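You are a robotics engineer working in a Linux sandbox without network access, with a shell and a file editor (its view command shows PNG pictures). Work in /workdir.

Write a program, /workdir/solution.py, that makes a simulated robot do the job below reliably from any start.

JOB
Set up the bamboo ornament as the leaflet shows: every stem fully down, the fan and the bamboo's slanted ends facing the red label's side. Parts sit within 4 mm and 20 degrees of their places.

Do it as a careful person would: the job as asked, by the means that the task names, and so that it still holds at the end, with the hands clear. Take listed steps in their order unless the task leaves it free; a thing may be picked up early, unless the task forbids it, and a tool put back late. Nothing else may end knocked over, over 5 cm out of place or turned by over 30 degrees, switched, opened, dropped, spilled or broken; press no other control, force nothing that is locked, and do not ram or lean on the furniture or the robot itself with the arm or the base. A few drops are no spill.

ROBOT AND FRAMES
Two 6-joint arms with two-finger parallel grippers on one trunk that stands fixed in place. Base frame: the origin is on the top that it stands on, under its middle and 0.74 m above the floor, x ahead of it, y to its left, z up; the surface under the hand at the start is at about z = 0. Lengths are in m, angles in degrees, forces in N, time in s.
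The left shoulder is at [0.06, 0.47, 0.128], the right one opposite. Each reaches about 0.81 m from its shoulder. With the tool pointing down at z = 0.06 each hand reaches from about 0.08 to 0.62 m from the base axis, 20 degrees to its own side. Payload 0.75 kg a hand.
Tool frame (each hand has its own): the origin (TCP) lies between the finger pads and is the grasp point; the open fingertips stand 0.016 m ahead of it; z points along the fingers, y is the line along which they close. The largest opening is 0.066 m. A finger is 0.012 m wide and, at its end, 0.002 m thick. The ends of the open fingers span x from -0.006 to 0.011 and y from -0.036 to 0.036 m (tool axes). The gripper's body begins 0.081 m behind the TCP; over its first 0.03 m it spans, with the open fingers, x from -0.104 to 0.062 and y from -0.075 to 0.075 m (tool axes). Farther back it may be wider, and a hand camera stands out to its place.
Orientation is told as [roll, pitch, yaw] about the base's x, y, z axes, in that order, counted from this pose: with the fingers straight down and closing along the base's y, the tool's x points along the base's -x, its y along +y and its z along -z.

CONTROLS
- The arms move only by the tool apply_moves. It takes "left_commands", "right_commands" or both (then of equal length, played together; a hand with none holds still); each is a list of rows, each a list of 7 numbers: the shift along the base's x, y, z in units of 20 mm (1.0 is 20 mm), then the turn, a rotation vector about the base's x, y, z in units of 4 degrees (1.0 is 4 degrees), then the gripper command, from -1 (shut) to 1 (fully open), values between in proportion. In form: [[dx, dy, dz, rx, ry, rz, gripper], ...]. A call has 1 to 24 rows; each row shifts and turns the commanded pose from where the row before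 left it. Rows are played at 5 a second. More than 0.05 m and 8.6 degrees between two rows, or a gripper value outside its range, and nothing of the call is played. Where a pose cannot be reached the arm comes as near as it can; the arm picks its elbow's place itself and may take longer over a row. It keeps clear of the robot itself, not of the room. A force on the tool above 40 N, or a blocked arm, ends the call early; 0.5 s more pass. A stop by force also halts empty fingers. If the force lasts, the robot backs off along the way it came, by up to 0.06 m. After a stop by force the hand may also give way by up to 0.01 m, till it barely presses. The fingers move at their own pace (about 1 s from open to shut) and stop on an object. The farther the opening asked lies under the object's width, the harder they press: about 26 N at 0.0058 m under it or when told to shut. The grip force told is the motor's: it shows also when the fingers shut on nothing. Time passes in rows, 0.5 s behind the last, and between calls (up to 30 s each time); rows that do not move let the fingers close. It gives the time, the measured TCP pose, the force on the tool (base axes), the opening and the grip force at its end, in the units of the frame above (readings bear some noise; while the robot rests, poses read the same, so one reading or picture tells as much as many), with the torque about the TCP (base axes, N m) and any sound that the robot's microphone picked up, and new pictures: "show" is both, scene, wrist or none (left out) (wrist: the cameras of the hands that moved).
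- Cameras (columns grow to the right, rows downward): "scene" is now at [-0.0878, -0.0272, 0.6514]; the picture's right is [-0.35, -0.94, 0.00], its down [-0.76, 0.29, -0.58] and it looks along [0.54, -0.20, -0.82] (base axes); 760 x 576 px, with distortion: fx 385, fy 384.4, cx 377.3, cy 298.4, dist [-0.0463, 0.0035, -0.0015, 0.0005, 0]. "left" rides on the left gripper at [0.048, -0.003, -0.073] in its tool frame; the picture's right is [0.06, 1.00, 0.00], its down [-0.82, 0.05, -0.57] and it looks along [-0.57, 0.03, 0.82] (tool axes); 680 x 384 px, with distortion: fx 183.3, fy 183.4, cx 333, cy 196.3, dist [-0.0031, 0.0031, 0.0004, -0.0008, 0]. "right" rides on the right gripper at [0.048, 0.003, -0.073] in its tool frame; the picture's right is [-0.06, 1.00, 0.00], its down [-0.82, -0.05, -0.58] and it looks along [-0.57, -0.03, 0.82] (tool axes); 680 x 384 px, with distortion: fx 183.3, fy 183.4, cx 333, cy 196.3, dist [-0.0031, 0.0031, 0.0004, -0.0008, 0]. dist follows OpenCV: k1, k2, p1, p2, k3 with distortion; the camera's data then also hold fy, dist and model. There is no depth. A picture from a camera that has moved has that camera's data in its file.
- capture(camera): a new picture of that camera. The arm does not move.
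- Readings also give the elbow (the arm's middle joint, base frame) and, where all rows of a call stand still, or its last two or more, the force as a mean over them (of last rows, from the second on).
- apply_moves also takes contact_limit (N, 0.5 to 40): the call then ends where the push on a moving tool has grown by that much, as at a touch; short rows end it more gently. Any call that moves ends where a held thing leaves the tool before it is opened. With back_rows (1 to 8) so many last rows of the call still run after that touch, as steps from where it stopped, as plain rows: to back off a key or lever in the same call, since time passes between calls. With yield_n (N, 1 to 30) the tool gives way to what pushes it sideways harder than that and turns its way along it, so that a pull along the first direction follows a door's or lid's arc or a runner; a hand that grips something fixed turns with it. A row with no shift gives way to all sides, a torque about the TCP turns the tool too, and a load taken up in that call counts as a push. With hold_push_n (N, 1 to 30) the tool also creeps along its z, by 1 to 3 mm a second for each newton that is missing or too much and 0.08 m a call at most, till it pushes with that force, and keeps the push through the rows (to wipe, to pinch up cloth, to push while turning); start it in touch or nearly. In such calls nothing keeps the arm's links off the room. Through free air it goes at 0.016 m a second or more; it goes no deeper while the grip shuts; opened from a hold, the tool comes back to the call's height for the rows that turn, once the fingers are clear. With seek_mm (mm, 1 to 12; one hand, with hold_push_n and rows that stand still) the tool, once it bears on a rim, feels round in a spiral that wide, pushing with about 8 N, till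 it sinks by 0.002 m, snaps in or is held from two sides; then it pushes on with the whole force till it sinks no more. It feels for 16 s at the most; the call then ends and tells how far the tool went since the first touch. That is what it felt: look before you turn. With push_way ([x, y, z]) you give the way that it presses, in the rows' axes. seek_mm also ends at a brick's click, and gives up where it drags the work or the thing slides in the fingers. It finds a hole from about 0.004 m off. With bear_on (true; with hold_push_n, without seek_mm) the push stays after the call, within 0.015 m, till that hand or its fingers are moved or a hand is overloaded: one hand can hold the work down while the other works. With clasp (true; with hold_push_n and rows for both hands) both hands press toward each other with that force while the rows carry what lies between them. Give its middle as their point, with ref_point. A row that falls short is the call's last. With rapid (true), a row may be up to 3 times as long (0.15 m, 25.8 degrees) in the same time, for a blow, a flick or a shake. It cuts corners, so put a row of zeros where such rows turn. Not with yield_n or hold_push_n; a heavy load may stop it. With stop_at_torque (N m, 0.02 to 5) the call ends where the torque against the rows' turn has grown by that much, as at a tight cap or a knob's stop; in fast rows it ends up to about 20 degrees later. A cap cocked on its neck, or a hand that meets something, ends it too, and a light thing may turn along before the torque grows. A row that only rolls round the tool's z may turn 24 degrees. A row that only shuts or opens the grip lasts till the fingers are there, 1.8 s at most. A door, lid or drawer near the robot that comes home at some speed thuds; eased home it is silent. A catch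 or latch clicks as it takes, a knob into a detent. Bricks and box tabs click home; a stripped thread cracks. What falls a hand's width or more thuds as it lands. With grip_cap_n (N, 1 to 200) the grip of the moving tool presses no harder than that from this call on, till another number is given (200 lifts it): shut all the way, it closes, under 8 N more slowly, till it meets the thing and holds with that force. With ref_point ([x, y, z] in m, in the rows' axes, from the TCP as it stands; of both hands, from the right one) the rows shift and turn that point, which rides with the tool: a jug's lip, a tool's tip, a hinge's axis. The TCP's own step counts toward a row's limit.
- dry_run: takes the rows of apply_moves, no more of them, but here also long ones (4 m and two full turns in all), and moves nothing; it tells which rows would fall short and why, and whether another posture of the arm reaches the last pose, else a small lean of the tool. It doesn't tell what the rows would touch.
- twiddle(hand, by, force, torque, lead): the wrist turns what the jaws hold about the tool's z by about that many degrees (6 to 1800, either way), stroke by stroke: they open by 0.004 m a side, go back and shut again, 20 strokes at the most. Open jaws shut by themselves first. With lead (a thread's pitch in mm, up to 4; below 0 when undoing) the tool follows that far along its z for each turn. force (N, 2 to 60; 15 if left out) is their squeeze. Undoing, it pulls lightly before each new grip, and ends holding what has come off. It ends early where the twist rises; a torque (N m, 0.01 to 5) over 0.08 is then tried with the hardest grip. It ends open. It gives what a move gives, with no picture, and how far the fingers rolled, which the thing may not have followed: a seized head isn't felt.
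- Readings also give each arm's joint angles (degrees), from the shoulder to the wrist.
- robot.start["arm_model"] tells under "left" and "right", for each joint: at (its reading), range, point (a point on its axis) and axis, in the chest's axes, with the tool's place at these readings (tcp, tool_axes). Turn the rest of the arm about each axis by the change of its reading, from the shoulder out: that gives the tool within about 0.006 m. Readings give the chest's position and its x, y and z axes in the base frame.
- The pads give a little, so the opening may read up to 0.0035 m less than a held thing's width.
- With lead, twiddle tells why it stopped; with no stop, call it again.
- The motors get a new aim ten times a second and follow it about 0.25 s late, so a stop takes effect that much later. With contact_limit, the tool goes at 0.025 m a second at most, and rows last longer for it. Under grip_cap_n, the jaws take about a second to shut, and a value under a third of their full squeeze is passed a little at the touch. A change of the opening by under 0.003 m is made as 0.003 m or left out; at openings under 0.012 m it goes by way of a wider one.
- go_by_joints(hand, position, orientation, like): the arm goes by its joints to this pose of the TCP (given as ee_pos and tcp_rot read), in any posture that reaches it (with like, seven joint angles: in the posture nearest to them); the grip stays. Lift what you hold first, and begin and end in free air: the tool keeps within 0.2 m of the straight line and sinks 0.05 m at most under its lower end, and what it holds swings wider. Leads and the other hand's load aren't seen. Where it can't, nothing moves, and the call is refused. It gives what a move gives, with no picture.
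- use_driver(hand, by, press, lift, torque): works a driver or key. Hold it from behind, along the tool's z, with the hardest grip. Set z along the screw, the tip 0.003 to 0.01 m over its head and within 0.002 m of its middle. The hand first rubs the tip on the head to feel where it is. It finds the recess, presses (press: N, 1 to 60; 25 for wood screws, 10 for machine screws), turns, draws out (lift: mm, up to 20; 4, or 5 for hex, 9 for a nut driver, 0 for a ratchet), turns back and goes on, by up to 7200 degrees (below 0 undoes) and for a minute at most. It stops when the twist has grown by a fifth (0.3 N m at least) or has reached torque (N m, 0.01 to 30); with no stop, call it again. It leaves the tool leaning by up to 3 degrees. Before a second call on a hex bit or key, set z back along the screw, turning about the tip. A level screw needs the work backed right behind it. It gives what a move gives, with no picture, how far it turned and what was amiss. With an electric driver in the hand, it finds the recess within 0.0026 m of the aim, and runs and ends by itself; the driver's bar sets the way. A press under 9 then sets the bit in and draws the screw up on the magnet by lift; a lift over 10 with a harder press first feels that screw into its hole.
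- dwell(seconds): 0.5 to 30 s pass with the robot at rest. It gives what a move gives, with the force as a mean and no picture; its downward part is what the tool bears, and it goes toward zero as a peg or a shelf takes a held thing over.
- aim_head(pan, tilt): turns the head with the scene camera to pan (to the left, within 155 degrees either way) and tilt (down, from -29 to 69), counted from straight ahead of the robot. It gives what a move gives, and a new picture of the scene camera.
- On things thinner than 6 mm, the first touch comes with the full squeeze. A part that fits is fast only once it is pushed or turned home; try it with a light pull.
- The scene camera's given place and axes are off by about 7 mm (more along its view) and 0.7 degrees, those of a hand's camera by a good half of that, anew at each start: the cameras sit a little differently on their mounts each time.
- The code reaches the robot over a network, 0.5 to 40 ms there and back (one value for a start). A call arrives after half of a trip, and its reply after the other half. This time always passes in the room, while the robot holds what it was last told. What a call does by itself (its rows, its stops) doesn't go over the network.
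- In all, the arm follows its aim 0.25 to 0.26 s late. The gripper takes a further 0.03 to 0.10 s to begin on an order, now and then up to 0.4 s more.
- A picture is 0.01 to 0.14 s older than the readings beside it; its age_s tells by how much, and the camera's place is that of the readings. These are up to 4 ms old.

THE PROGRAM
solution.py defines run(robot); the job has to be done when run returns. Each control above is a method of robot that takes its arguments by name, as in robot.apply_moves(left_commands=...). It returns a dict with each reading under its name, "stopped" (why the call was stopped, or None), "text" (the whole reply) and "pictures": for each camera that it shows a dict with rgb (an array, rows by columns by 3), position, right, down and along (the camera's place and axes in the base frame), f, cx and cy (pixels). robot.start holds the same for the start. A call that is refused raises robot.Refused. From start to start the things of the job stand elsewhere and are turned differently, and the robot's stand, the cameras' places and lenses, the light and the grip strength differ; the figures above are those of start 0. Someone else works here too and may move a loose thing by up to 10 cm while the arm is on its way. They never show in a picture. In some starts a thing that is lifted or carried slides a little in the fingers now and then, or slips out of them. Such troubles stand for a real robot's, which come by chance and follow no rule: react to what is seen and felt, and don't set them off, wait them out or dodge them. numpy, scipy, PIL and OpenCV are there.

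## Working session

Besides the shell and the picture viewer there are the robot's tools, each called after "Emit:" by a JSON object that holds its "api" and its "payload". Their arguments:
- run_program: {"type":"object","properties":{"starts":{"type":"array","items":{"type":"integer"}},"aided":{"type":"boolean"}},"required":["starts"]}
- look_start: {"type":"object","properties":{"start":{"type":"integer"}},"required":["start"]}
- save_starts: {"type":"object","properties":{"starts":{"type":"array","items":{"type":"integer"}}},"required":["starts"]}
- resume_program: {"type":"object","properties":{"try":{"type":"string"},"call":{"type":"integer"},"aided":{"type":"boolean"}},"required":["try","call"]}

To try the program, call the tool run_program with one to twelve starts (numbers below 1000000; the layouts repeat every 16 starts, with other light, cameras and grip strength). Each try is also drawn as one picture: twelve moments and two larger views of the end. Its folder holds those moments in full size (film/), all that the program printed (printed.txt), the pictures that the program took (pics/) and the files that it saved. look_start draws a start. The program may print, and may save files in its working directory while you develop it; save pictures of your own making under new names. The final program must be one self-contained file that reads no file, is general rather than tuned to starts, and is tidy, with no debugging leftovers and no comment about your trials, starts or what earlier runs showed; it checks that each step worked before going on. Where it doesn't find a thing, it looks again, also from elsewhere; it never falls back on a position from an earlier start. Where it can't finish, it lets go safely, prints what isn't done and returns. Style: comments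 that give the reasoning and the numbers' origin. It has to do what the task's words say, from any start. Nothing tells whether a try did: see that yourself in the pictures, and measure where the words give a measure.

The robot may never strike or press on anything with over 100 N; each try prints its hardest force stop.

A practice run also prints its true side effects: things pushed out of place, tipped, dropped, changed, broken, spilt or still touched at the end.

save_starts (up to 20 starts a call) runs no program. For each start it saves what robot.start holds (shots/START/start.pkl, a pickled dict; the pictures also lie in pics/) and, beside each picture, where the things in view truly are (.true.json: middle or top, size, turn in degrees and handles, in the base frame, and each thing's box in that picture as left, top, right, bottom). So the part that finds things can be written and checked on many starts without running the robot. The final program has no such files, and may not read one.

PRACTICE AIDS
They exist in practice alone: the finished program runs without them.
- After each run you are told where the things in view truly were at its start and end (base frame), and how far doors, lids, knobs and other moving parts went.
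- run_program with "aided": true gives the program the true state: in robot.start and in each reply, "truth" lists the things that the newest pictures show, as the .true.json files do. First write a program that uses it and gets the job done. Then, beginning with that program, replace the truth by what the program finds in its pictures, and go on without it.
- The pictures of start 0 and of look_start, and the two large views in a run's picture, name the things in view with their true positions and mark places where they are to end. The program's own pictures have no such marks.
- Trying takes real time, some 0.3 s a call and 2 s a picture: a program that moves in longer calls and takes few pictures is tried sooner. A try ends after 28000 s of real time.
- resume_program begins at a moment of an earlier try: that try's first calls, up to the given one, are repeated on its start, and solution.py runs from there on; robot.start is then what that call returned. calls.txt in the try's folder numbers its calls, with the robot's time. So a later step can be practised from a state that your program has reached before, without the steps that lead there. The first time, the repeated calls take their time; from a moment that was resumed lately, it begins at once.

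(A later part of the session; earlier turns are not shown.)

Emit:
{"api": "run_program", "payload": {"starts": [1,7,15], "aided": true}}

```text
start 1: the program ran to its end; ended at 217 s after 222 calls; force stops 0; side effects: none; picture: runs/014_start1/film.png
truly, at the start (base frame, m): ornament base middle [0.341, -0.166, 0.034], turned 179.0 degrees; short bamboo middle [0.383, 0.04, 0.069], turned -143.0 degrees; middle bamboo middle [0.38, -0.015, 0.084], turned -23.0 degrees; tall bamboo middle [0.387, 0.095, 0.099], turned -58.0 degrees; pine sprig middle [0.393, -0.301, 0.015], turned 32.0 degrees; pine sprig middle [0.161, -0.298, 0.015], turned -106.0 degrees; plum blossom sprig middle [0.26, -0.476, 0.077], turned -120.0 degrees; berry sprig middle [0.261, -0.398, 0.065], turned -120.0 degrees; purple kale rosette middle [0.201, -0.208, 0.038], turned -61.0 degrees; gold fan middle [0.306, 0.004, 0.051], turned -53.0 degrees; sprig stand middle [0.293, -0.434, 0.014], turned -97.0 degrees; blue plug middle [0.378, 0.342, 0.007], turned -90.0 degrees; wiring chart middle [0.651, 0.49, 0.163], turned -90.0 degrees; yellow plug middle [0.38, 0.286, 0.007], turned -90.0 degrees; yellow lead middle [0.27, 0.226, 0.003]; ornament leaflet middle [0.566, -0.211, 0.133], turned -93.0 degrees
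truly, at the end (base frame, m): ornament base middle [0.341, -0.166, 0.034], turned 179.0 degrees; short bamboo middle [0.383, 0.04, 0.069], turned -143.0 degrees; middle bamboo middle [0.38, -0.015, 0.084], turned -23.0 degrees; tall bamboo middle [0.387, 0.095, 0.099], turned -58.0 degrees; pine sprig middle [0.393, -0.301, 0.015], turned 32.0 degrees; pine sprig middle [0.161, -0.298, 0.015], turned -106.0 degrees; plum blossom sprig middle [0.26, -0.476, 0.077], turned -120.0 degrees; berry sprig middle [0.261, -0.398, 0.065], turned -120.0 degrees; purple kale rosette middle [0.201, -0.208, 0.038], turned -61.0 degrees; gold fan middle [0.306, 0.004, 0.051], turned -53.0 degrees; blue plug middle [0.378, 0.342, 0.007], turned -90.0 degrees; wiring chart middle [0.651, 0.49, 0.163], turned -90.0 degrees; ornament leaflet middle [0.566, -0.211, 0.133], turned -93.0 degrees; yellow plug middle [0.38, 0.286, 0.007], turned -90.0 degrees; yellow lead middle [0.27, 0.226, 0.003]; bamboo stand middle [0.348, 0.042, 0.014], turned -93.0 degrees

start 7: the program ran to its end; ended at 210 s after 222 calls; force stops 0; side effects: none; picture: runs/014_start7/film.png
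truly, at the start (base frame, m): ornament base middle [0.268, -0.173, 0.034], turned 96.0 degrees; short bamboo middle [0.256, 0.052, 0.069], turned -116.0 degrees; middle bamboo middle [0.278, 0.001, 0.084], turned 4.0 degrees; tall bamboo middle [0.233, 0.102, 0.099], turned -31.0 degrees; pine sprig middle [0.396, -0.264, 0.015], turned 78.0 degrees; pine sprig middle [0.106, -0.243, 0.015], turned -133.0 degrees; plum blossom sprig middle [0.292, -0.386, 0.069], turned -90.0 degrees; berry sprig middle [0.292, -0.314, 0.065], turned -90.0 degrees; purple kale rosette middle [0.169, 0.113, 0.03], turned 88.0 degrees; gold fan middle [0.203, -0.015, 0.051], turned -26.0 degrees; blue plug middle [0.378, 0.392, 0.007], turned -90.0 degrees; yellow plug middle [0.38, 0.336, 0.007], turned -90.0 degrees; wiring chart middle [0.651, 0.54, 0.163], turned -90.0 degrees; yellow lead middle [0.27, 0.276, 0.003]; yellow plug middle [0.38, 0.216, 0.007], turned -90.0 degrees; sprig stand middle [0.33, -0.35, 0.014], turned -90.0 degrees
truly, at the end (base frame, m): ornament base middle [0.268, -0.173, 0.034], turned 96.0 degrees; short bamboo middle [0.256, 0.052, 0.069], turned -116.0 degrees; middle bamboo middle [0.278, 0.001, 0.084], turned 4.0 degrees; tall bamboo middle [0.233, 0.102, 0.099], turned -31.0 degrees; pine sprig middle [0.396, -0.264, 0.015], turned 78.0 degrees; pine sprig middle [0.106, -0.243, 0.015], turned -133.0 degrees; plum blossom sprig middle [0.292, -0.386, 0.069], turned -90.0 degrees; berry sprig middle [0.292, -0.314, 0.065], turned -90.0 degrees; purple kale rosette middle [0.169, 0.113, 0.03], turned 88.0 degrees; gold fan middle [0.203, -0.015, 0.051], turned -26.0 degrees; blue plug middle [0.378, 0.392, 0.007], turned -90.0 degrees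; yellow plug middle [0.38, 0.336, 0.007], turned -90.0 degrees; wiring chart middle [0.651, 0.54, 0.163], turned -90.0 degrees; yellow lead middle [0.27, 0.276, 0.003]; yellow plug middle [0.38, 0.216, 0.007], turned -90.0 degrees; ornament leaflet middle [0.578, -0.056, 0.133], turned -92.0 degrees

start 15: the program ran to its end; ended at 211 s after 222 calls; force stops 0; side effects: none; picture: runs/014_start15/film.png
truly, at the start (base frame, m): ornament base middle [0.302, -0.169, 0.034], turned -88.0 degrees; short bamboo middle [0.187, 0.038, 0.069], turned -142.0 degrees; middle bamboo middle [0.185, -0.017, 0.084], turned -22.0 degrees; tall bamboo middle [0.189, 0.093, 0.099], turned -57.0 degrees; pine sprig middle [0.171, -0.158, 0.015], turned -7.0 degrees; pine sprig middle [0.156, -0.335, 0.015], turned -162.0 degrees; plum blossom sprig middle [0.266, -0.433, 0.069], turned -87.0 degrees; berry sprig middle [0.263, -0.361, 0.065], turned -87.0 degrees; purple kale rosette middle [0.086, -0.142, 0.038], turned 156.0 degrees; gold fan middle [0.111, 0.001, 0.051], turned -52.0 degrees; blue plug middle [0.328, 0.392, 0.007], turned -90.0 degrees; wiring chart middle [0.601, 0.54, 0.163], turned -90.0 degrees; yellow plug middle [0.33, 0.336, 0.007], turned -90.0 degrees; yellow plug middle [0.33, 0.216, 0.007], turned -90.0 degrees; yellow lead middle [0.219, 0.276, 0.003]; sprig stand middle [0.302, -0.395, 0.014], turned -87.0 degrees
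truly, at the end (base frame, m): ornament base middle [0.302, -0.169, 0.034], turned -88.0 degrees; short bamboo middle [0.187, 0.038, 0.069], turned -142.0 degrees; middle bamboo middle [0.185, -0.017, 0.084], turned -22.0 degrees; tall bamboo middle [0.189, 0.093, 0.099], turned -57.0 degrees; pine sprig middle [0.171, -0.158, 0.015], turned -7.0 degrees; pine sprig middle [0.156, -0.335, 0.015], turned -162.0 degrees; plum blossom sprig middle [0.266, -0.433, 0.069], turned -87.0 degrees; berry sprig middle [0.263, -0.361, 0.065], turned -87.0 degrees; purple kale rosette middle [0.086, -0.142, 0.038], turned 156.0 degrees; gold fan middle [0.111, 0.001, 0.051], turned -52.0 degrees; blue plug middle [0.328, 0.392, 0.007], turned -90.0 degrees; wiring chart middle [0.601, 0.54, 0.163], turned -90.0 degrees; yellow plug middle [0.33, 0.336, 0.007], turned -90.0 degrees; ornament leaflet middle [0.537, -0.235, 0.133], turned -87.0 degrees; yellow plug middle [0.33, 0.216, 0.007], turned -90.0 degrees; yellow lead middle [0.219, 0.276, 0.003]
```

```bash
cd /workdir && ls && wc -l src/*.py && cat build.sh && ls runs | tail -20
```

```text
an3.py
an4.py
an5.py
build.sh
cal1.py
cal2.py
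cal3.py
dev
dv.py
e1.py
e2.py
e3.py
e4.py
e4r.py
e5.py
e6.py
fake.py
geo.py
grip1.py
lib.py
mont.py
par.sh
pics
runs
shots
solution.py
src
src_old1
src_old2
src_old3
start0
sub.py
summ.py
sv.py
t1.py
t10.py
t11.py
t12.py
t13.py
t14.py
t15.py
t16.py
t17.py
t18.py
t19.py
t2.py
t20.py
t21.py
t22.py
t23.py
t24.py
t25.py
t26.py
t27.py
t3.py
t30.py
t31.py
t32.py
t33.py
t34.py
t35.py
t36.py
t37.py
t38.py
t39.py
t4.py
t40.py
t41.py
t42.py
t43.py
t44.py
t45.py
t46.py
t47.py
t48.py
t5.py
t6.py
t7.py
t8.py
t9.py
tip1.py
tl.py
undefined.py
v
vis0.py
   102 src/a_head.py
   137 src/b_kin.py
    90 src/bb_looks.py
   203 src/c_parts.py
   299 src/d_arm.py
   228 src/e_view.py
   142 src/f_scene.py
   451 src/g_find.py
   258 src/h_plan.py
   409 src/i_job.py
  2319 total
#!/bin/bash
# build.sh extra files...
cd /workdir; export LC_ALL=C; cat src/*.py "$@" > solution.py
009_start41
009_start42
009_start43
009_start44
009_start45
009_start46
009_start47
010_start0
010_start3
011_start0
011_start15
012_start0
012_start15
013_start1
013_start15
013_start6
013_start7
014_start1
014_start15
014_start7
```

```bash
cd /workdir && cat src/a_head.py src/b_kin.py src/c_parts.py
```

```text
from collections import namedtuple
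from copy import copy

import cv2
import numpy as np
from scipy.ndimage import map_coordinates
from scipy.optimize import least_squares
from scipy.sparse.csgraph import dijkstra
from scipy.spatial.distance import cdist
from scipy.spatial.transform import Rotation

MM, DEG = 1e-3, np.pi / 180
X, Y, Z = np.eye(3)
ORIGIN = np.eye(4)


class Trouble(Exception):
    """A step did not work; the caller looks again and tries anew."""


class NoWay(Trouble):
    """An arm cannot get to where it was sent; it has not set out."""


class Unseen(Trouble):
    """The pictures do not show a part in the fingers that should have it."""


# ---------------------------------------------------------------- poses
# A pose is a 4 x 4 matrix. All helpers also take stacks of them.

def pose(rotation=np.eye(3), position=(0, 0, 0)):
    rotation, position = np.asarray(rotation, float), np.asarray(position, float)
    T = np.zeros(np.broadcast_shapes(rotation.shape[:-2], position.shape[:-1]) + (4, 4))
    T[..., :3, :3], T[..., :3, 3], T[..., 3, 3] = rotation, position, 1
    return T


def shift(position):
    return pose(position=position)


def along(axis, distance):
    return shift(np.multiply.outer(distance, axis))


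def turn(axis, angle):
    return twist(np.multiply.outer(angle, np.r_[0, 0, 0, axis]))


def twist(step):
    """The pose of a shift (first three numbers) and a rotation vector (last three)."""
    step = np.asarray(step, float)
    rotation = Rotation.from_rotvec(step[..., 3:].reshape(-1, 3)).as_matrix()
    return pose(rotation.reshape(step.shape[:-1] + (3, 3)), step[..., :3])


def inverse(T):
    back = np.swapaxes(T[..., :3, :3], -1, -2)
    return pose(back, -(back @ T[..., :3, 3:])[..., 0])


def trued(T):
    """Rid of the rounding errors that would grow as poses are built on one another."""
    rotation = T[..., :3, :3]
    return pose(1.5 * rotation - 0.5 * rotation @ np.swapaxes(rotation, -1, -2) @ rotation, T[..., :3, 3])


def carry(T, points):
    """Points (..., n, 3) given in the frame T, in the frame that T is given in."""
    return points @ np.swapaxes(T[..., :3, :3], -1, -2) + T[..., None, :3, 3]


def difference(start, end):
    """The shift and the rotation vector, in base axes, that lead from one pose to another."""
    rotation = end[..., :3, :3] @ np.swapaxes(start[..., :3, :3], -1, -2)
    vector = Rotation.from_matrix(rotation.reshape(-1, 3, 3)).as_rotvec()
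    return np.concatenate([end[..., :3, 3] - start[..., :3, 3],
                           vector.reshape(rotation.shape[:-2] + (3,))], -1)


def norm(v):
    return np.linalg.norm(v, axis=-1)


def unit(v):
    return v / (norm(v)[..., None] + 1e-12)


def wrapped(angle):
    return (angle + np.pi) % (2 * np.pi) - np.pi


def heading(T):
    return np.arctan2(T[..., 1, 0], T[..., 0, 0])


def grid(*axes):
    """All combinations of the given values, one in each row."""
    return np.stack(np.meshgrid(*axes, indexing="ij"), -1).reshape(-1, len(axes)).astype(float)


# ---------------------------------------------------------------- the arm's geometry
# Link lengths and the upper arm's crank are those of robot.start["arm_model"]. The joint limits
# are its ranges less a reserve; the wrist is kept bent one way, clear of its singular posture,
# so that every tool pose has one posture and the robot's own choice agrees with ours.
UPPER_ARM, CRANK, FOREARM, WRIST_TO_TCP = 0.30594, 11.31 * DEG, 0.3, 0.19974
SHOULDERS = {"left": np.array([0.06, 0.47, 0.128]), "right": np.array([0.06, -0.47, 0.128])}
LOWEST = np.array([-165, -96, 22, -162, 14, -162]) * DEG
HIGHEST = np.array([165, 65, 170, 162, 120, 162]) * DEG
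WIDEST = 0.066


def links(q, shoulder):
    """Tool pose, elbow and wrist for joint angles q (..., 6)."""
    upper = turn(Z, q[..., 0]) @ turn(Y, q[..., 1] + CRANK)
    fore = upper @ turn(Y, q[..., 2] - CRANK)
    tool = fore @ turn(Z, q[..., 3]) @ turn(Y, q[..., 4]) @ turn(Z, q[..., 5])
    elbow = shoulder + UPPER_ARM * upper[..., :3, 2]
    wrist = elbow + FOREARM * fore[..., :3, 2]
    tool[..., :3, 3] = wrist + WRIST_TO_TCP * tool[..., :3, 2]
    return tool, elbow, wrist


def posture(tool, shoulder):
    """Joint angles for tool poses, and how far they keep from the limits (below 0: no way)."""
    wrist = tool[..., :3, 3] - WRIST_TO_TCP * tool[..., :3, 2] - shoulder
    waist = np.arctan2(wrist[..., 1], wrist[..., 0])
    cosine = (norm(wrist) ** 2 - UPPER_ARM ** 2 - FOREARM ** 2) / (2 * UPPER_ARM * FOREARM)
    bend = np.arccos(np.clip(cosine, -1, 1))
    lean = (np.arctan2(norm(wrist[..., :2]), wrist[..., 2])
            - np.arctan2(FOREARM * np.sin(bend), UPPER_ARM + FOREARM * np.cos(bend)))
    hand = turn(Y, -lean - bend) @ turn(Z, -waist) @ tool
    q = np.stack([waist, lean - CRANK, bend + CRANK,
                  np.arctan2(hand[..., 1, 2], hand[..., 0, 2]),
                  np.arccos(np.clip(hand[..., 2, 2], -1, 1)),
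                  np.arctan2(hand[..., 2, 1], -hand[..., 2, 0])], -1)
    return q, np.minimum(q - LOWEST, HIGHEST - q).min(-1)


def tool_facing(azimuth, tilt):
    """The tool tilted from straight down toward an azimuth, its camera on the lower side."""
    return turn(Z, azimuth) @ turn(Y, np.pi - np.asarray(tilt))


# The gripper as balls (x, y, z, radius in mm, tool axes), from the task's figures and from
# pictures of one hand taken by the other. A finger is a wedge: (z, from x, to x, thickness).
FINGER = [(15, -3, 8, 2.5), (10, -4.5, 9.5, 4), (4, -7, 11.5, 6), (-3, -9.5, 13.5, 8.5),
          (-12, -13, 16.5, 11.5), (-23, -17, 20, 15.5), (-35, -22, 24, 19.5),
          (-47, -25, 27, 23), (-65, -21, 22, 26)]
FINGER_BALLS = MM * np.array([(x, t / 2, z, t / 2) for z, x0, x1, t in FINGER for x in
                              np.linspace(x0 + t / 2, x1 - t / 2, 3 if z < 0 else 4)])
BODY_BALLS = MM * np.array(
    [(x, y, -86, 12) for x in (-11, 12) for y in np.linspace(-66, 66, 9)]      # finger rail
    + [(-30, y, -86, 12) for y in (-18, 0, 18)] + [(-50, 0, -100, 16)]        # bracket
    + [(-86, 0, -116, 33), (48, 0, -82, 19), (32, 0, -92, 12)]                # both cameras
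    + [(-10, 0, -113, 33), (-5, 0, -145, 32), (0, 0, -175, 34), (0, 0, -200, 36)])  # to the wrist


def gripper_balls(opening):
    """(n, 4) in tool axes, the fingers first."""
    finger = FINGER_BALLS + [0, opening / 2, 0, 0]
    return np.vstack([finger, finger * [1, -1, 1, 1], BODY_BALLS])


def arm_balls(q, shoulder, on_tool):
    """Centres (..., n, 3) and radii (n) of the whole arm, with the given balls on its tool."""
    tool, elbow, wrist = links(q, shoulder)
    fore = np.linspace(0, 0.86, 7)[:, None]
    upper = np.linspace(0.45, 0.85, 4)[:, None]
    centres = np.concatenate([carry(tool, on_tool[:, :3]),
                              elbow[..., None, :] * (1 - fore) + wrist[..., None, :] * fore,
                              shoulder * (1 - upper) + elbow[..., None, :] * upper], -2)
    return centres, np.r_[on_tool[:, 3], [0.045] * 7, [0.055] * 4]


# ---------------------------------------------------------------- obstacles

class Solid:
    """A box with rounded upright edges; fully rounded, a cylinder. Sizes in mm, in its frame.
    Its top may be cut off at a slant, down by `slant` mm toward -y, or be domed."""

    def __init__(self, frame, x, y, z, rounding=0.0, slant=0.0, dome=0.0):
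        spans = MM * np.array([x, y, z], float)
        self.half = (spans[:, 1] - spans[:, 0]) / 2
        self.frame = frame @ shift(spans.mean(1))
        self.rounding, self.slant, self.dome = rounding * MM, slant * MM, dome * MM
        self.extent = np.abs(self.frame[:3, :3]) @ self.half

    def distance(self, points):
        local = (points - self.frame[:3, 3]) @ self.frame[:3, :3]
        beyond = np.abs(local) - self.half
        side = corner_distance(beyond[:, 0], beyond[:, 1], self.rounding)
        distance = corner_distance(side, beyond[:, 2], self.dome)
        if self.slant:
            normal = unit(np.array([0, -self.slant, 2 * self.half[1]]))
            distance = np.maximum(distance, (local - self.half) @ normal)
        return distance


def corner_distance(a, b, radius):
    a, b = a + radius, b + radius
    return np.hypot(np.maximum(a, 0), np.maximum(b, 0)) + np.minimum(np.maximum(a, b), 0) - radius


def cylinder(frame, radius, z, **top):
    return Solid(frame, (-radius, radius), (-radius, radius), z, radius, **top)


AMPLE = 0.03  # gaps are not worked out beyond this


def gaps(centres, radii, solids, balls=None):
    """The gap between each ball and the nearest solid, or the nearest of some other balls."""
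    points = centres.reshape(-1, 3)
    size = np.broadcast_to(radii, centres.shape[:-1]).ravel()
    gap = np.full(len(points), AMPLE)
    columns = np.ascontiguousarray(points.T)

    def within(middle, extent):
        near = np.flatnonzero(np.abs(columns[2] - middle[2]) < size + (extent[2] + AMPLE))
        for i in (1, 0):
            near = near[np.abs(columns[i, near] - middle[i]) < size[near] + (extent[i] + AMPLE)]
        return near

    for solid in solids:
        near = within(solid.frame[:3, 3], solid.extent)
        if len(near):
            gap[near] = np.minimum(gap[near], solid.distance(points[near]) - size[near])
    if balls is not None:
        others, other_radii = balls
        low, high = (others - other_radii[:, None]).min(0), (others + other_radii[:, None]).max(0)
        near = within((low + high) / 2, (high - low) / 2)
        for some in np.array_split(near, len(near) // 4000 + 1):
            apart = cdist(points[some], others) - other_radii
            gap[some] = np.minimum(gap[some], apart.min(1) - size[some])
    return gap.reshape(centres.shape[:-1])


# ---------------------------------------------------------------- the ornament
# Sizes in mm, measured on the parts. The base's frame lies on the table under its middle with
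# the red label toward -y. A part's frame lies in its foot with z along its stem; the fan and the
# bamboos' slanted ends face its -y, so a part in its place is turned just like the base.
BASE_HALF, BASE_TOP, RIM_TOP, HOLE_FLOOR = 75, 65, 68, 35
HOLE_DEPTH = BASE_TOP - HOLE_FLOOR
STEM, CANE = 5.8, 13.8  # radii of the sprigs' stems and of the bamboos
HOLES = MM * np.array([(17, 5), (-17, 5), (0, 40), (-51, 44), (51, 44),
                       (55, -8), (-55, -8), (28, -46), (-28, -46)])
HOLE_RADII = MM * np.array([14.4] * 3 + [6.4] * 6)
HOLE_MOUTHS = np.c_[HOLES, np.full(len(HOLES), BASE_TOP * MM)]


CUT, BORE = 40, 9.3  # the slanted end's drop from back to front, and the radius of its hollow
STEM_PROFILE = [(0, 4.6), (1.5, STEM), (52, STEM)]


class Kind:
    """A sort of part: a round stem up to the neck, and above it a head of the given radius.
    `faces` is the number of its sides that may face the label; 0 if that does not matter.
    `holds` lists where the fingers may take it: (height, half its thickness there).
    `plain` is the usual merit of its outline's fit where it stands or lies free."""

    faces, depth, plain = 0, None, 0.75

    def __init__(self, name, length, neck, stem, head, colour):
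        self.name, self.length, self.neck, self.stem, self.head = name, length, neck, stem, head
        self.colour, self.look = colour, Look(colour)
        self.heart = (neck + length) / 2  # the middle of what has that colour
        self.holds = [(height, stem) for height in np.r_[neck - 8:14:-13]]

    def add_stem(self, head_colours):
        # Its lowest 30 mm may be in a hole, so wood says nothing there.
        self.look.add_round_patches(0, [(0, STEM), (30, STEM)], 4, BROWN, head_colours | WOOD)
        self.look.add_round_patches(0, [(30, STEM), (52, STEM)], 5, BROWN, head_colours)
        self.look.add_piece(np.vstack([ring(r, z) for z, r in STEM_PROFILE]), 0.15, BROWN | DARK)

    def stem_balls(self):
        return [(0, 0, z, self.stem) for z in np.arange(self.stem, self.neck, self.stem + 3)]


class Bamboo(Kind):
    faces = 1

    def __init__(self, name, length):
        super().__init__(name, length, length - CUT, CANE, CANE, GREEN)
        self.heart = length / 2 - 5
        self.holds = [(height, CANE) for height in np.r_[self.neck + 1:14:-14]]
        slope, middle = 1.48, length - CUT / 2
        normal = unit(np.array([0, -slope, 1]))
        waist = (self.neck + 15) / 2
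        self.look.add_round_patches(0, [(0, CANE), (30, CANE)], 4, GREEN, WOOD | PALE)
        self.look.add_round_patches(0, [(30, CANE), (waist, CANE)], 5, GREEN)
        self.look.add_round_patches(1, [(waist, CANE), (self.neck - 10, CANE)], 5, GREEN)
        self.look.add_round_patches(2, [(self.neck - 10, CANE), (length, CANE)], 10, GREEN,
                                    keep=lambda p: p[:, 2] < middle + slope * p[:, 1] - 2)
        self.look.add_patches(2, ring(11.6, middle, 14, slope), 60 * normal, WOOD | PALE)
        self.look.add_patches(2, ring(5.5, middle, 6, slope), 60 * normal, WOOD | BROWN | PRINT, DARK)
        self.look.add_around(ring(CANE + 8, 45, 5), ring(8, length + 2, 6, slope), ring(8, length + 15, 6))
        rim = ring(CANE, middle, 24, slope)
        self.look.add_piece(np.vstack([ring(CANE - 1.4, 0), ring(CANE - 0.2, 1.5), rim]), 0.3,
                            np.repeat([GREEN, GREEN, GREEN | WOOD | PALE], 24))
        self.look.add_piece(rim, 0.3, WOOD | PALE, normals=normal)
        self.look.add_piece(ring(BORE, middle, 24, slope), 0.2, tint=DARKER, normals=normal)
        for node in np.r_[length - 54:HOLE_DEPTH:-55]:  # light bands, 4 mm wide
            for z, sense in (node - 2, 1), (node + 2, -1):
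                self.look.add_piece(ring(CANE, z)[::sense], 0.3, tint=YELLOWER, normals=ring(1, 0)[::sense])

    def solids(self, frame):
        return [cylinder(frame, CANE, (0, self.length), slant=CUT)]

    def balls(self):
        """(n, 4) in the part's frame, the foot first."""
        return MM * np.array(self.stem_balls() + [(0, 0, self.neck + 2, CANE),
                                                  (0, 4, self.length - 22, 11), (0, 8, self.length - 8, 7)])


class Sprig(Kind):
    """Its head is given as a profile [(z, radius)]."""

    def __init__(self, name, profile, colour, plain, other_colours=0, rough=1.8):
        super().__init__(name, profile[-1][0], profile[0][0], STEM, max(r for _, r in profile), colour)
        self.plain = plain
        self.add_stem(colour | other_colours)
        low, high = profile[1][0] + 4, profile[-2][0] - 5  # where its sides run about parallel
        self.holds += [(height, self.head) for height in np.linspace(low, high, 1 + (high - low) // 10)]
        profile = [(self.neck, 0)] + profile + [(self.length, 0)]
        self.look.add_round_patches(1, profile[:4], 7, colour | other_colours)
        self.look.add_round_patches(2, profile[3:], 7, colour, other_colours)
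        self.look.add_around(ring(self.head + 7, self.heart, 8), ring(6, self.length + 8, 3),
                             ring(12, self.neck - 10, 3))
        self.look.add_piece(np.vstack([ring(r, z) for z, r in profile[1:-1]]), rough, colour | other_colours)

    def solids(self, frame):
        return [cylinder(frame, STEM, (0, self.neck + 4)),
                cylinder(frame, self.head, (self.neck, self.length), dome=7)]

    def balls(self):
        end = min(self.head, (self.length - self.neck) / 2)
        return MM * np.array(self.stem_balls() + [
            (0, 0, z, self.head) for z in np.linspace(self.neck + end, self.length - end, 4)])


class Fan(Kind):
    """A plate, `depth` thick either way: a sector of 40 mm radius and 86 degrees from the stem's
    top, with a red sun on both faces."""

    faces, depth = 2, 2

    def __init__(self, name):
        super().__init__(name, 90, 56, STEM, 27, GOLD)
        self.add_stem(GOLD | RED)
        self.heart = 76
        self.holds += [(72, self.depth), (80, self.depth)]
        radius, angle = grid([15, 22, 29, 36], np.linspace(-36, 36, 6) * DEG).T
        arc = np.linspace(-43, 43, 9) * DEG
        rim = np.c_[39 * np.sin(arc), 0 * arc, 50 + 39 * np.cos(arc)]
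        for side in (-1, 1):
            points = np.c_[radius * np.sin(angle), 0 * angle + 2 * side, 50 + radius * np.cos(angle)]
            sun = np.hypot(points[:, 0], points[:, 2] - 76) < 7.3
            areas = np.outer(radius * 1.75, side * Y)
            self.look.add_patches(1, points[~sun], areas[~sun], GOLD, RED)
            self.look.add_patches(2, ring(4, 0, 5)[:, [0, 2, 1]] + [0, 2 * side, 76], 30 * side * Y, RED)
        self.look.add_patches(1, rim, 35 * (rim - 50 * Z) / 40, GOLD, WOOD)
        self.look.add_around(rim * 1.2 - 10 * Z, grid([-12, 12], [-12, 12], [76]), ring(18, 52, 4))
        plate = np.vstack([rim, [(-4, 0, 55.5), (4, 0, 55.5)]])
        self.look.add_piece(np.vstack([plate - 1.7 * Y, plate + 1.7 * Y]), 0.5, GOLD)

    def solids(self, frame):
        thick = (-self.depth, self.depth)
        return [cylinder(frame, STEM, (0, self.neck)), Solid(frame, (-16, 16), thick, (self.neck, 90)),
                Solid(frame, (-self.head, self.head), thick, (68, 85))]

    def balls(self):
        return MM * np.array(self.stem_balls() + [(0, 0, 68, 9)]
                             + [(x, 0, 85 - x * x / 60, 6) for x in range(-22, 23, 11)])


SHORT, MIDDLE, TALL = Bamboo("short bamboo", 125), Bamboo("middle bamboo", 155), Bamboo("tall bamboo", 185)
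PINE = Sprig("pine sprig", [(60, 4), (78, 12.5), (95, 14), (114, 13.5), (126, 6)], NEEDLES, 1.05)
BERRY = Sprig("berry sprig", [(61, 6), (68, 12.8), (90, 13), (103, 12.5), (115, 5)], RED, 1.15)
PLUM = Sprig("plum blossom sprig", [(62, 5), (69, 10.5), (95, 11), (116, 10.5), (124, 5)], PINK, 0.82)
KALE = Sprig("kale rosette", [(50, 14.5), (58, 20.7), (66, 21.5), (73, 15.5), (77, 8)], PURPLE, 1.2, NEEDLES, 1.2)
FAN = Fan("gold fan")
ORDER = [SHORT, MIDDLE, TALL, PINE, PINE, BERRY, PLUM, FAN, KALE]  # the leaflet's, and HOLES'


def block_look(half_x, half_y, height):
    """The outline of a wooden block and of its top."""
    look = Look(WOOD)
    look.add_around(grid([-half_x - 8, half_x + 8], np.linspace(-half_y, half_y, 5), [height]),
                    grid(np.linspace(-half_x, half_x, 5), [-half_y - 8, half_y + 8], [height]))
    top = grid([-half_x, half_x], [-half_y, half_y], [height])[[0, 2, 3, 1]]
    look.add_piece(np.vstack([top, top * [1, 1, 0]]), 0.5, WOOD | PALE | BROWN | GOLD)
    look.add_piece(top, 0.25, WOOD | PALE, normals=Z)
    return look


def base_look():
    look = block_look(BASE_HALF, BASE_HALF, RIM_TOP)
    for quarter in range(4):
        side = turn(Z, quarter * 90 * DEG)
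        wall = side @ shift(-BASE_HALF * Y) @ turn(X, 90 * DEG)
        look.add_flat_patches(0, side @ shift(RIM_TOP * Z), (-75, 68), (-74, -68), 14, WOOD, PART_COLOURS)
        look.add_flat_patches(1, side @ shift(BASE_TOP * Z), (-62, 62), (-66, -56), 20, PALE | WOOD, PART_COLOURS)
        look.add_flat_patches(2, wall, (-75, 75), (2, 14), 20, WOOD | GOLD | BROWN)
        look.add_flat_patches(3, wall, (-24, 24), (24, 44), 12, WOOD | GOLD | BROWN if quarter else RED)
    for mouth, radius in zip(HOLE_MOUTHS / MM, HOLE_RADII / MM):
        look.add_patches(4, mouth + ring(0.5 * radius, 0, 3), 50 * Z, DARK | BROWN | PART_COLOURS)
        look.add_piece(mouth + ring(radius, 0), 0.1, tint=DARKER, normals=Z)
    return look


STAND_TOP, STAND_FLOOR = 28, 6


def stand_look(half_x, half_y):
    look = block_look(half_x, half_y, STAND_TOP)
    look.add_flat_patches(0, shift(STAND_TOP * Z), (-half_x, half_x), (-half_y, half_y), 11,
                          WOOD, PART_COLOURS | BROWN)
    return look


# The leaflet's frame lies in the middle of its lower edge, its face toward -y.
LEAFLET_HALF, LEAFLET_SLOPE, LEAFLET_LEAN = 210, 300, 28 * DEG


def leaflet_look():
    """Its three brown pictures, and the blank paper around them."""
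    look, sheet = Look(), shift([-5, 0, 0]) @ turn(X, 90 * DEG - LEAFLET_LEAN)
    for x, y in ((92, 190), (20, 120)), ((-12, 55), (25, 55)), ((-188, -128), (168, 212)):
        look.add_flat_patches(0, sheet, x, y, 14, PRINT, PART_COLOURS)
    for x, y in (((-205, 205), (3, 14)), ((66, 84), (14, 125)), ((196, 208), (14, 280)),
                 ((-40, -22), (14, 135)), ((-208, -198), (14, 240)), ((-205, -120), (226, 238)),
                 ((-205, 205), (140, 148))):
        look.add_flat_patches(1, sheet, x, y, 16, PALE)
    return look


BASE_LOOK, LEAFLET_LOOK = base_look(), leaflet_look()
STANDS = {half: stand_look(*half) for half in ((83, 64), (64, 64))}  # the bamboos', the sprigs'
```

```bash
cd /workdir && cat src/d_arm.py
```

```text
# ---------------------------------------------------------------- moving an arm

class Arm:
    """One arm. Its readings are off by some mm and degrees; `errors` holds what explains that:
    six joint offsets, a shift of the shoulder, and a shift and a turn of the camera on its mount.
    Everything outside this class is in true poses and true joint angles."""

    ERROR_SIZES = np.r_[np.array([1, 0.5, 0.5, 2.5, 1.5, 2.5]) * DEG, [2.5 * MM] * 3,
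                        [3 * MM] * 3, [0.4 * DEG] * 3]
    LEVERS = np.array([0.6, 0.6, 0.5, 0.25, 0.3, 0.13])  # how far each joint moves the hand, m/rad
    # A joint sags under its command by this much for each metre of lever that the arm's weight has
    # on it, and friction holds it till the command leads it by SLACK (both from logged moves; the
    # slack on the low side, as too much of it would make the joint overshoot).
    SOFTNESS = np.array([0, 2.15, 2.0, 4.5, 2.3, 0]) * DEG
    SLACK = np.array([0.22, 0.55, 0.38, 0.05, 0.05, 0.28]) * DEG

    def __init__(self, robot, side, scene):
        self.robot, self.side, self.scene = robot, side, scene
        self.other, self.errors = None, np.zeros(len(self.ERROR_SIZES))
        self.opening = WIDEST  # as told to the fingers
        self.load = None       # the Part in the fingers
        self.ahead = []        # tool poses that it is about to take; the other arm keeps off them
        self.take_reading(robot.start)
        self.lead = np.zeros(6)  # where each joint's command lies within its slack
        picture = robot.start["pictures"][side]
        axes = np.array([picture["right"], picture["down"], picture["along"]]).T
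        camera = pose(Rotation.from_matrix(axes).as_matrix(), picture["position"])
        self.mount = inverse(self.reading[1]) @ camera
        self.lens = Lens(picture)

    def take_reading(self, reply):
        joints = np.delete(reply[self.side + "_joint angles"], 2) * DEG
        if self.side == "left":
            joints *= [-1, 1, 1, -1, 1, -1]  # its rolling joints count the other way
        rotation = Rotation.from_euler("xyz", reply[self.side + "_tcp_rot"], degrees=True)
        self.reading = joints, pose(rotation.as_matrix() @ np.diag([-1, 1, -1]),
                                    reply[self.side + "_ee_pos"])
        self.width = reply[self.side + "_gripper_width"]
        self.force = np.array(reply[self.side + "_wrist_force"])

    def true_tool(self, joints, read_tool, errors):
        shoulder = SHOULDERS[self.side]
        return (links(joints + errors[:6], shoulder + errors[6:9])[0]
                @ inverse(links(joints, shoulder)[0]) @ read_tool)

    @property
    def shoulder(self):
        return SHOULDERS[self.side] + self.errors[6:9]

    @property
    def camera(self):
        """The camera's pose on the tool."""
        return self.mount @ twist(self.errors[9:])

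    @property
    def tool(self):
        return self.true_tool(*self.reading, self.errors)

    @property
    def q(self):
        return posture(self.tool, self.shoulder)[0]

    def on_tool(self):
        """The balls that ride on the tool as it is now, its load among them."""
        balls = gripper_balls(self.width)
        return np.vstack([balls, self.load.balls_in(self.load.grip)]) if self.load else balls

    def balls(self, tools, on_tool):
        """Centres and radii of the arm in all of these poses together."""
        centres, radii = arm_balls(posture(np.array(tools), self.shoulder)[0], self.shoulder, on_tool)
        return centres.reshape(-1, 3), np.tile(radii, len(tools))

    def claim(self):
        """The room that the other arm has to leave to this one."""
        return self.balls([self.tool] + self.ahead, self.on_tool())

    def screen(self, ahead=()):
        """What of it may hide something from the other arm's camera."""
        return self.balls([self.tool, *ahead], gripper_balls(self.width))

    def clearance(self, q, on_tool=None, solids=None, shun_other=True):
        """The least gap to anything in postures q. Parts far from the TCP count as a little
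        bigger, since a degree or two of sag moves them more."""
        on_tool = self.on_tool() if on_tool is None else on_tool
        centres, radii = arm_balls(q, self.shoulder, on_tool)
        count = len(on_tool)
        radii[:count] += 0.03 * norm(on_tool[:, :3])
        gap = gaps(centres, radii, self.scene.obstacles() if solids is None else solids,
                   self.other.claim() if shun_other else None).min(-1)
        own = norm(centres[..., :count:3, None, :] - centres[..., None, -4:, :])
        return np.minimum(gap, (own - radii[:count:3, None] - radii[-4:]).min((-1, -2)))

    def call(self, control, **arguments):
        try:
            reply = getattr(self.robot, control)(**arguments)
        except self.robot.Refused as refusal:
            raise Trouble(f"the robot refused a move: {refusal}") from None
        self.take_reading(reply)
        self.other.take_reading(reply)
        return reply

    def sag(self, q):
        """The weight counts as one part at the hand's middle and 0.35 of that at the elbow."""
        tool, elbow, wrist = links(q[:, None] + 1e-4 * np.vstack([np.zeros(6), np.eye(6)]), self.shoulder)
        height = 0.35 * elbow[..., 2] + wrist[..., 2] + 0.1 * tool[..., 2, 2]
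        return self.SOFTNESS * (height[:, 1:] - height[:, :1]) / 1e-4

    def follow(self, postures, picture=False):
        """Moves through these postures. The rows count from where the arm is read to be, and allow
        for the change in its sag. Where a joint turns round, its command crosses the slack at once."""
        path, leads = np.vstack([self.q, postures]), [self.lead]
        for step in np.diff(path, axis=0):
            leads.append(np.clip(leads[-1] + 10 * step, -self.SLACK, self.SLACK))
        aims = links(path + leads + self.sag(path) - self.errors[:6], SHOULDERS[self.side])[0]
        rows = []
        for step in difference(aims[:-1], aims[1:]) / ([20 * MM] * 3 + [4 * DEG] * 3):
            count = int(max(norm(step[:3]) / 2.4, norm(step[3:]) / 2.1)) + 1  # within a row's limits
            rows += [[*map(float, step / count), self.grip_command]] * count
        self.lead = np.zeros(6)
        view = self.play(rows, picture)
        # A joint that has not stirred has taken up its part of the move in its slack.
        stuck = np.abs(self.q - path[0]) < 0.15 * DEG
        self.lead = np.clip(leads[-1] + stuck * (path[-1] - self.q), -self.SLACK, self.SLACK)
        return view

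    @property
    def grip_command(self):
        return float(np.clip(2 * self.opening / WIDEST - 1, -1, 1))

    def still(self, count):
        return [[0.0] * 6 + [self.grip_command]] * count

    def play(self, rows, picture=False):
        """Plays rows; gives a View from their end if asked. A stop, or a load lost, is Trouble."""
        rows = rows + self.still(2 if picture else 0)
        for first in range(0, len(rows), 24):
            last = first + 24 >= len(rows)
            reply = self.call("apply_moves", show="wrist" if picture and last else "none",
                              **{self.side + "_commands": rows[first:first + 24]})
            if reply["stopped"]:
                raise Trouble(f"the {self.side} arm was stopped: {reply['stopped']}")
            if self.load and self.emptied():
                raise Trouble(f"the {self.load.kind.name} has slipped out of the fingers")
        return View(self, reply) if picture else None

    def look(self):
        return self.play([], picture=True)

    def line(self, goal, step=10 * MM):
        """Postures that take the tool straight to a pose."""
        start = self.tool
        way = difference(start, goal)
        count = int(np.ceil(max(norm(way[:3]) / step, norm(way[3:]) / (5 * DEG), 1)))
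        steps = twist(np.linspace(0, 1, count + 1)[1:, None] * way)
        poses = pose(steps[:, :3, :3] @ start[:3, :3], steps[:, :3, 3] + start[:3, 3])
        return posture(poses, self.shoulder)[0]

    def glide(self, goal, picture=False):
        return self.follow(self.line(goal), picture)

    def nudge(self, offset):
        self.glide(shift(offset) @ self.tool)

    def settle(self, goal, within):
        """Works the tool in on a pose, as friction leaves it short. `within`: mm along its axes."""
        before = np.inf
        for _ in range(5):
            miss = difference(ORIGIN, inverse(goal) @ self.tool)
            if (np.abs(miss[:3]) < np.multiply(within, MM)).all() and norm(miss[3:]) < 1.5 * DEG:
                return
            if norm(miss[:3]) > max(0.8 * before, 8 * MM):
                raise Trouble(f"something holds the {self.side} hand up")
            before = norm(miss[:3])
            self.glide(goal)

    def lift(self, offset):
        """Moves by an offset, and on along it till the readings show that it has got there."""
        goal, way = self.tool[:3, 3] + offset, unit(offset)
        for _ in range(3):
            left = (goal - self.tool[:3, 3]) @ way
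            if left < 3 * MM:
                return
            self.nudge(left * way)

    def set_opening(self, opening):
        if abs(opening - self.opening) > 1 * MM:
            self.opening = min(opening, WIDEST)
            self.play(self.still(1))

    def grips(self, width):
        """Whether the shut fingers have met something about that wide. The pads give up to 3.5 mm,
        and a sprig's head is thinner in places than its outline."""
        return width - 9 * MM < self.width < width + 4 * MM

    def emptied(self):
        return self.width < 0.4 * MM

    def clear_of(self, tool, least=0.0):
        """The pose nearest to the given one, and at least so much higher, that has 15 mm of room
        all round and a straight way to it that is nowhere tighter than there."""
        offsets = np.vstack([grid([-1, 0, 1], [-1, 0, 1], [0]) * side + height * Z for side in (10 * MM, 22 * MM)
                             for height in np.r_[0, 6, 12:140:16] * MM + least]
                            + [np.outer(np.r_[15:100:15] * -MM, tool[:3, 2]) + least * Z])
        q, room = posture(along(offsets, np.linspace(0, 1, 7)) @ tool, self.shoulder)
        gap = self.clearance(q)
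        lack = (np.maximum(15 * MM - gap[-1], 0) + 3 * np.maximum(gap[0] - gap.min(0), 0)
                + np.maximum(np.minimum(room[0], 0) - room.min(0), 0))
        return shift(offsets[(norm(offsets) + 15 * lack).argmin()]) @ tool

    def get_clear(self):
        for enough in (10 * MM, 4 * MM, 0):
            if self.clearance(self.q) < enough:
                self.glide(self.clear_of(self.tool))

    def route(self, goal, rng):
        """Postures from here to a goal, joined by straight runs in the joints that keep clear of
        everything: the shortest way through random stops, its legs checked only as needed."""
        ends = np.array([self.q, goal])
        on_tool, solids = self.on_tool(), self.scene.obstacles()
        at_ends = self.clearance(ends, on_tool, solids)
        if at_ends[1] < 0 or (goal < LOWEST - 3 * DEG).any() or (goal > HIGHEST + 3 * DEG).any():
            raise NoWay(f"the {self.side} arm cannot be where it should go")

        def free(q):
            # Near its ends a way may be as tight as they are; it has to open up from there.
            away = norm((q[:, None] - ends) * self.LEVERS)
            needed = np.minimum((at_ends - 3 * MM + 0.06 * away).min(1), 18 * MM)
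            return self.clearance(q, on_tool, solids) >= needed

        def leg_free(a, b):
            count = int(np.abs(b - a) @ self.LEVERS / (15 * MM)) + 3
            return free(np.linspace(a, b, count)).all()

        if leg_free(*ends):
            return ends
        for spread in (1, 2, 3):
            share = np.clip(rng.uniform(-0.4, 1.4, (400, 1)), 0, 1)
            tools = links(ends[0] * (1 - share) + ends[1] * share, self.shoulder)[0]
            size = rng.uniform(0.1, 1, (400, 1))
            tools[:, :3, 3] += size * (rng.normal(0, 0.05 * spread, (400, 3)) + 0.17 * Z)
            tools = tools @ twist(size * rng.normal(0, [0] * 3 + [0.25 * spread] * 3, (400, 6)))
            # From under the other arm, the only way out may be backward.
            tools[:40] = links(ends, self.shoulder)[0].repeat(20, 0) @ shift(
                rng.normal(0, 15 * MM, (40, 3)) - rng.uniform(0.02, 0.16, (40, 1)) * Z)
            stops, room = posture(tools, self.shoulder)
            stops = stops[room > 0]
            stops = np.vstack([ends, stops[free(stops)][:140]])
            length = cdist(stops * self.LEVERS, stops * self.LEVERS) ** 1.1 + 0.03
            checked = np.zeros(length.shape, bool)
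            length[0, 1] = length[1, 0] = np.inf
            for _ in range(250):
                total, before = dijkstra(length, indices=0, return_predecessors=True)
                if not np.isfinite(total[1]):
                    break
                way = [1]
                while way[-1]:
                    way.append(before[way[-1]])
                for a, b in zip(way, way[1:]):
                    if not checked[a, b] and not leg_free(stops[a], stops[b]):
                        length[a, b] = length[b, a] = np.inf
                        break
                    checked[a, b] = checked[b, a] = True
                else:
                    return stops[way[::-1]]
        raise NoWay(f"no free way for the {self.side} arm")

    def travel(self, goal, picture=False):
        """Goes to a posture around the obstacles, slowly at both ends."""
        self.get_clear()
        way = self.route(goal, self.scene.rng)
        fine = np.vstack([np.linspace(a, b, 40)[1:] for a, b in zip(way, way[1:])])
        fine = np.vstack([way[:1], fine])
        tools = links(fine, self.shoulder)[0]
        steps = difference(tools[:-1], tools[1:])
        # A row is at most 32 mm, 7.5 degrees of the tool and 10 degrees of any joint.
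        time = np.r_[0, np.cumsum(np.max([norm(steps[:, :3]) / (32 * MM),
                                          norm(steps[:, 3:]) / (7.5 * DEG),
                                          np.abs(np.diff(fine, axis=0)).max(1) / (10 * DEG)], 0))]
        pace = np.minimum(1, 0.4 * (1 + np.arange(int(time[-1]) + 3)))
        pace = np.minimum(pace, pace[::-1])
        ticks = np.cumsum(pace) / pace.sum() * time[-1]
        postures = np.stack([np.interp(ticks, time, joint) for joint in fine.T], 1)
        return self.follow(postures, picture)

    def park(self):
        """Goes high over its own side of the table, out of the other arm's way."""
        tool = shift([0.27, SHOULDERS[self.side][1], 0.36]) @ tool_facing(0, 0)
        goal = posture(tool, self.shoulder)[0]
        if np.abs(goal - self.q).max() > 6 * DEG:
            self.travel(goal)

    def make_room(self):
        """Sends the other arm away. If this one bars its way, this one goes first."""
        try:
            self.other.park()
        except NoWay:
            self.park()
            self.other.park()
```

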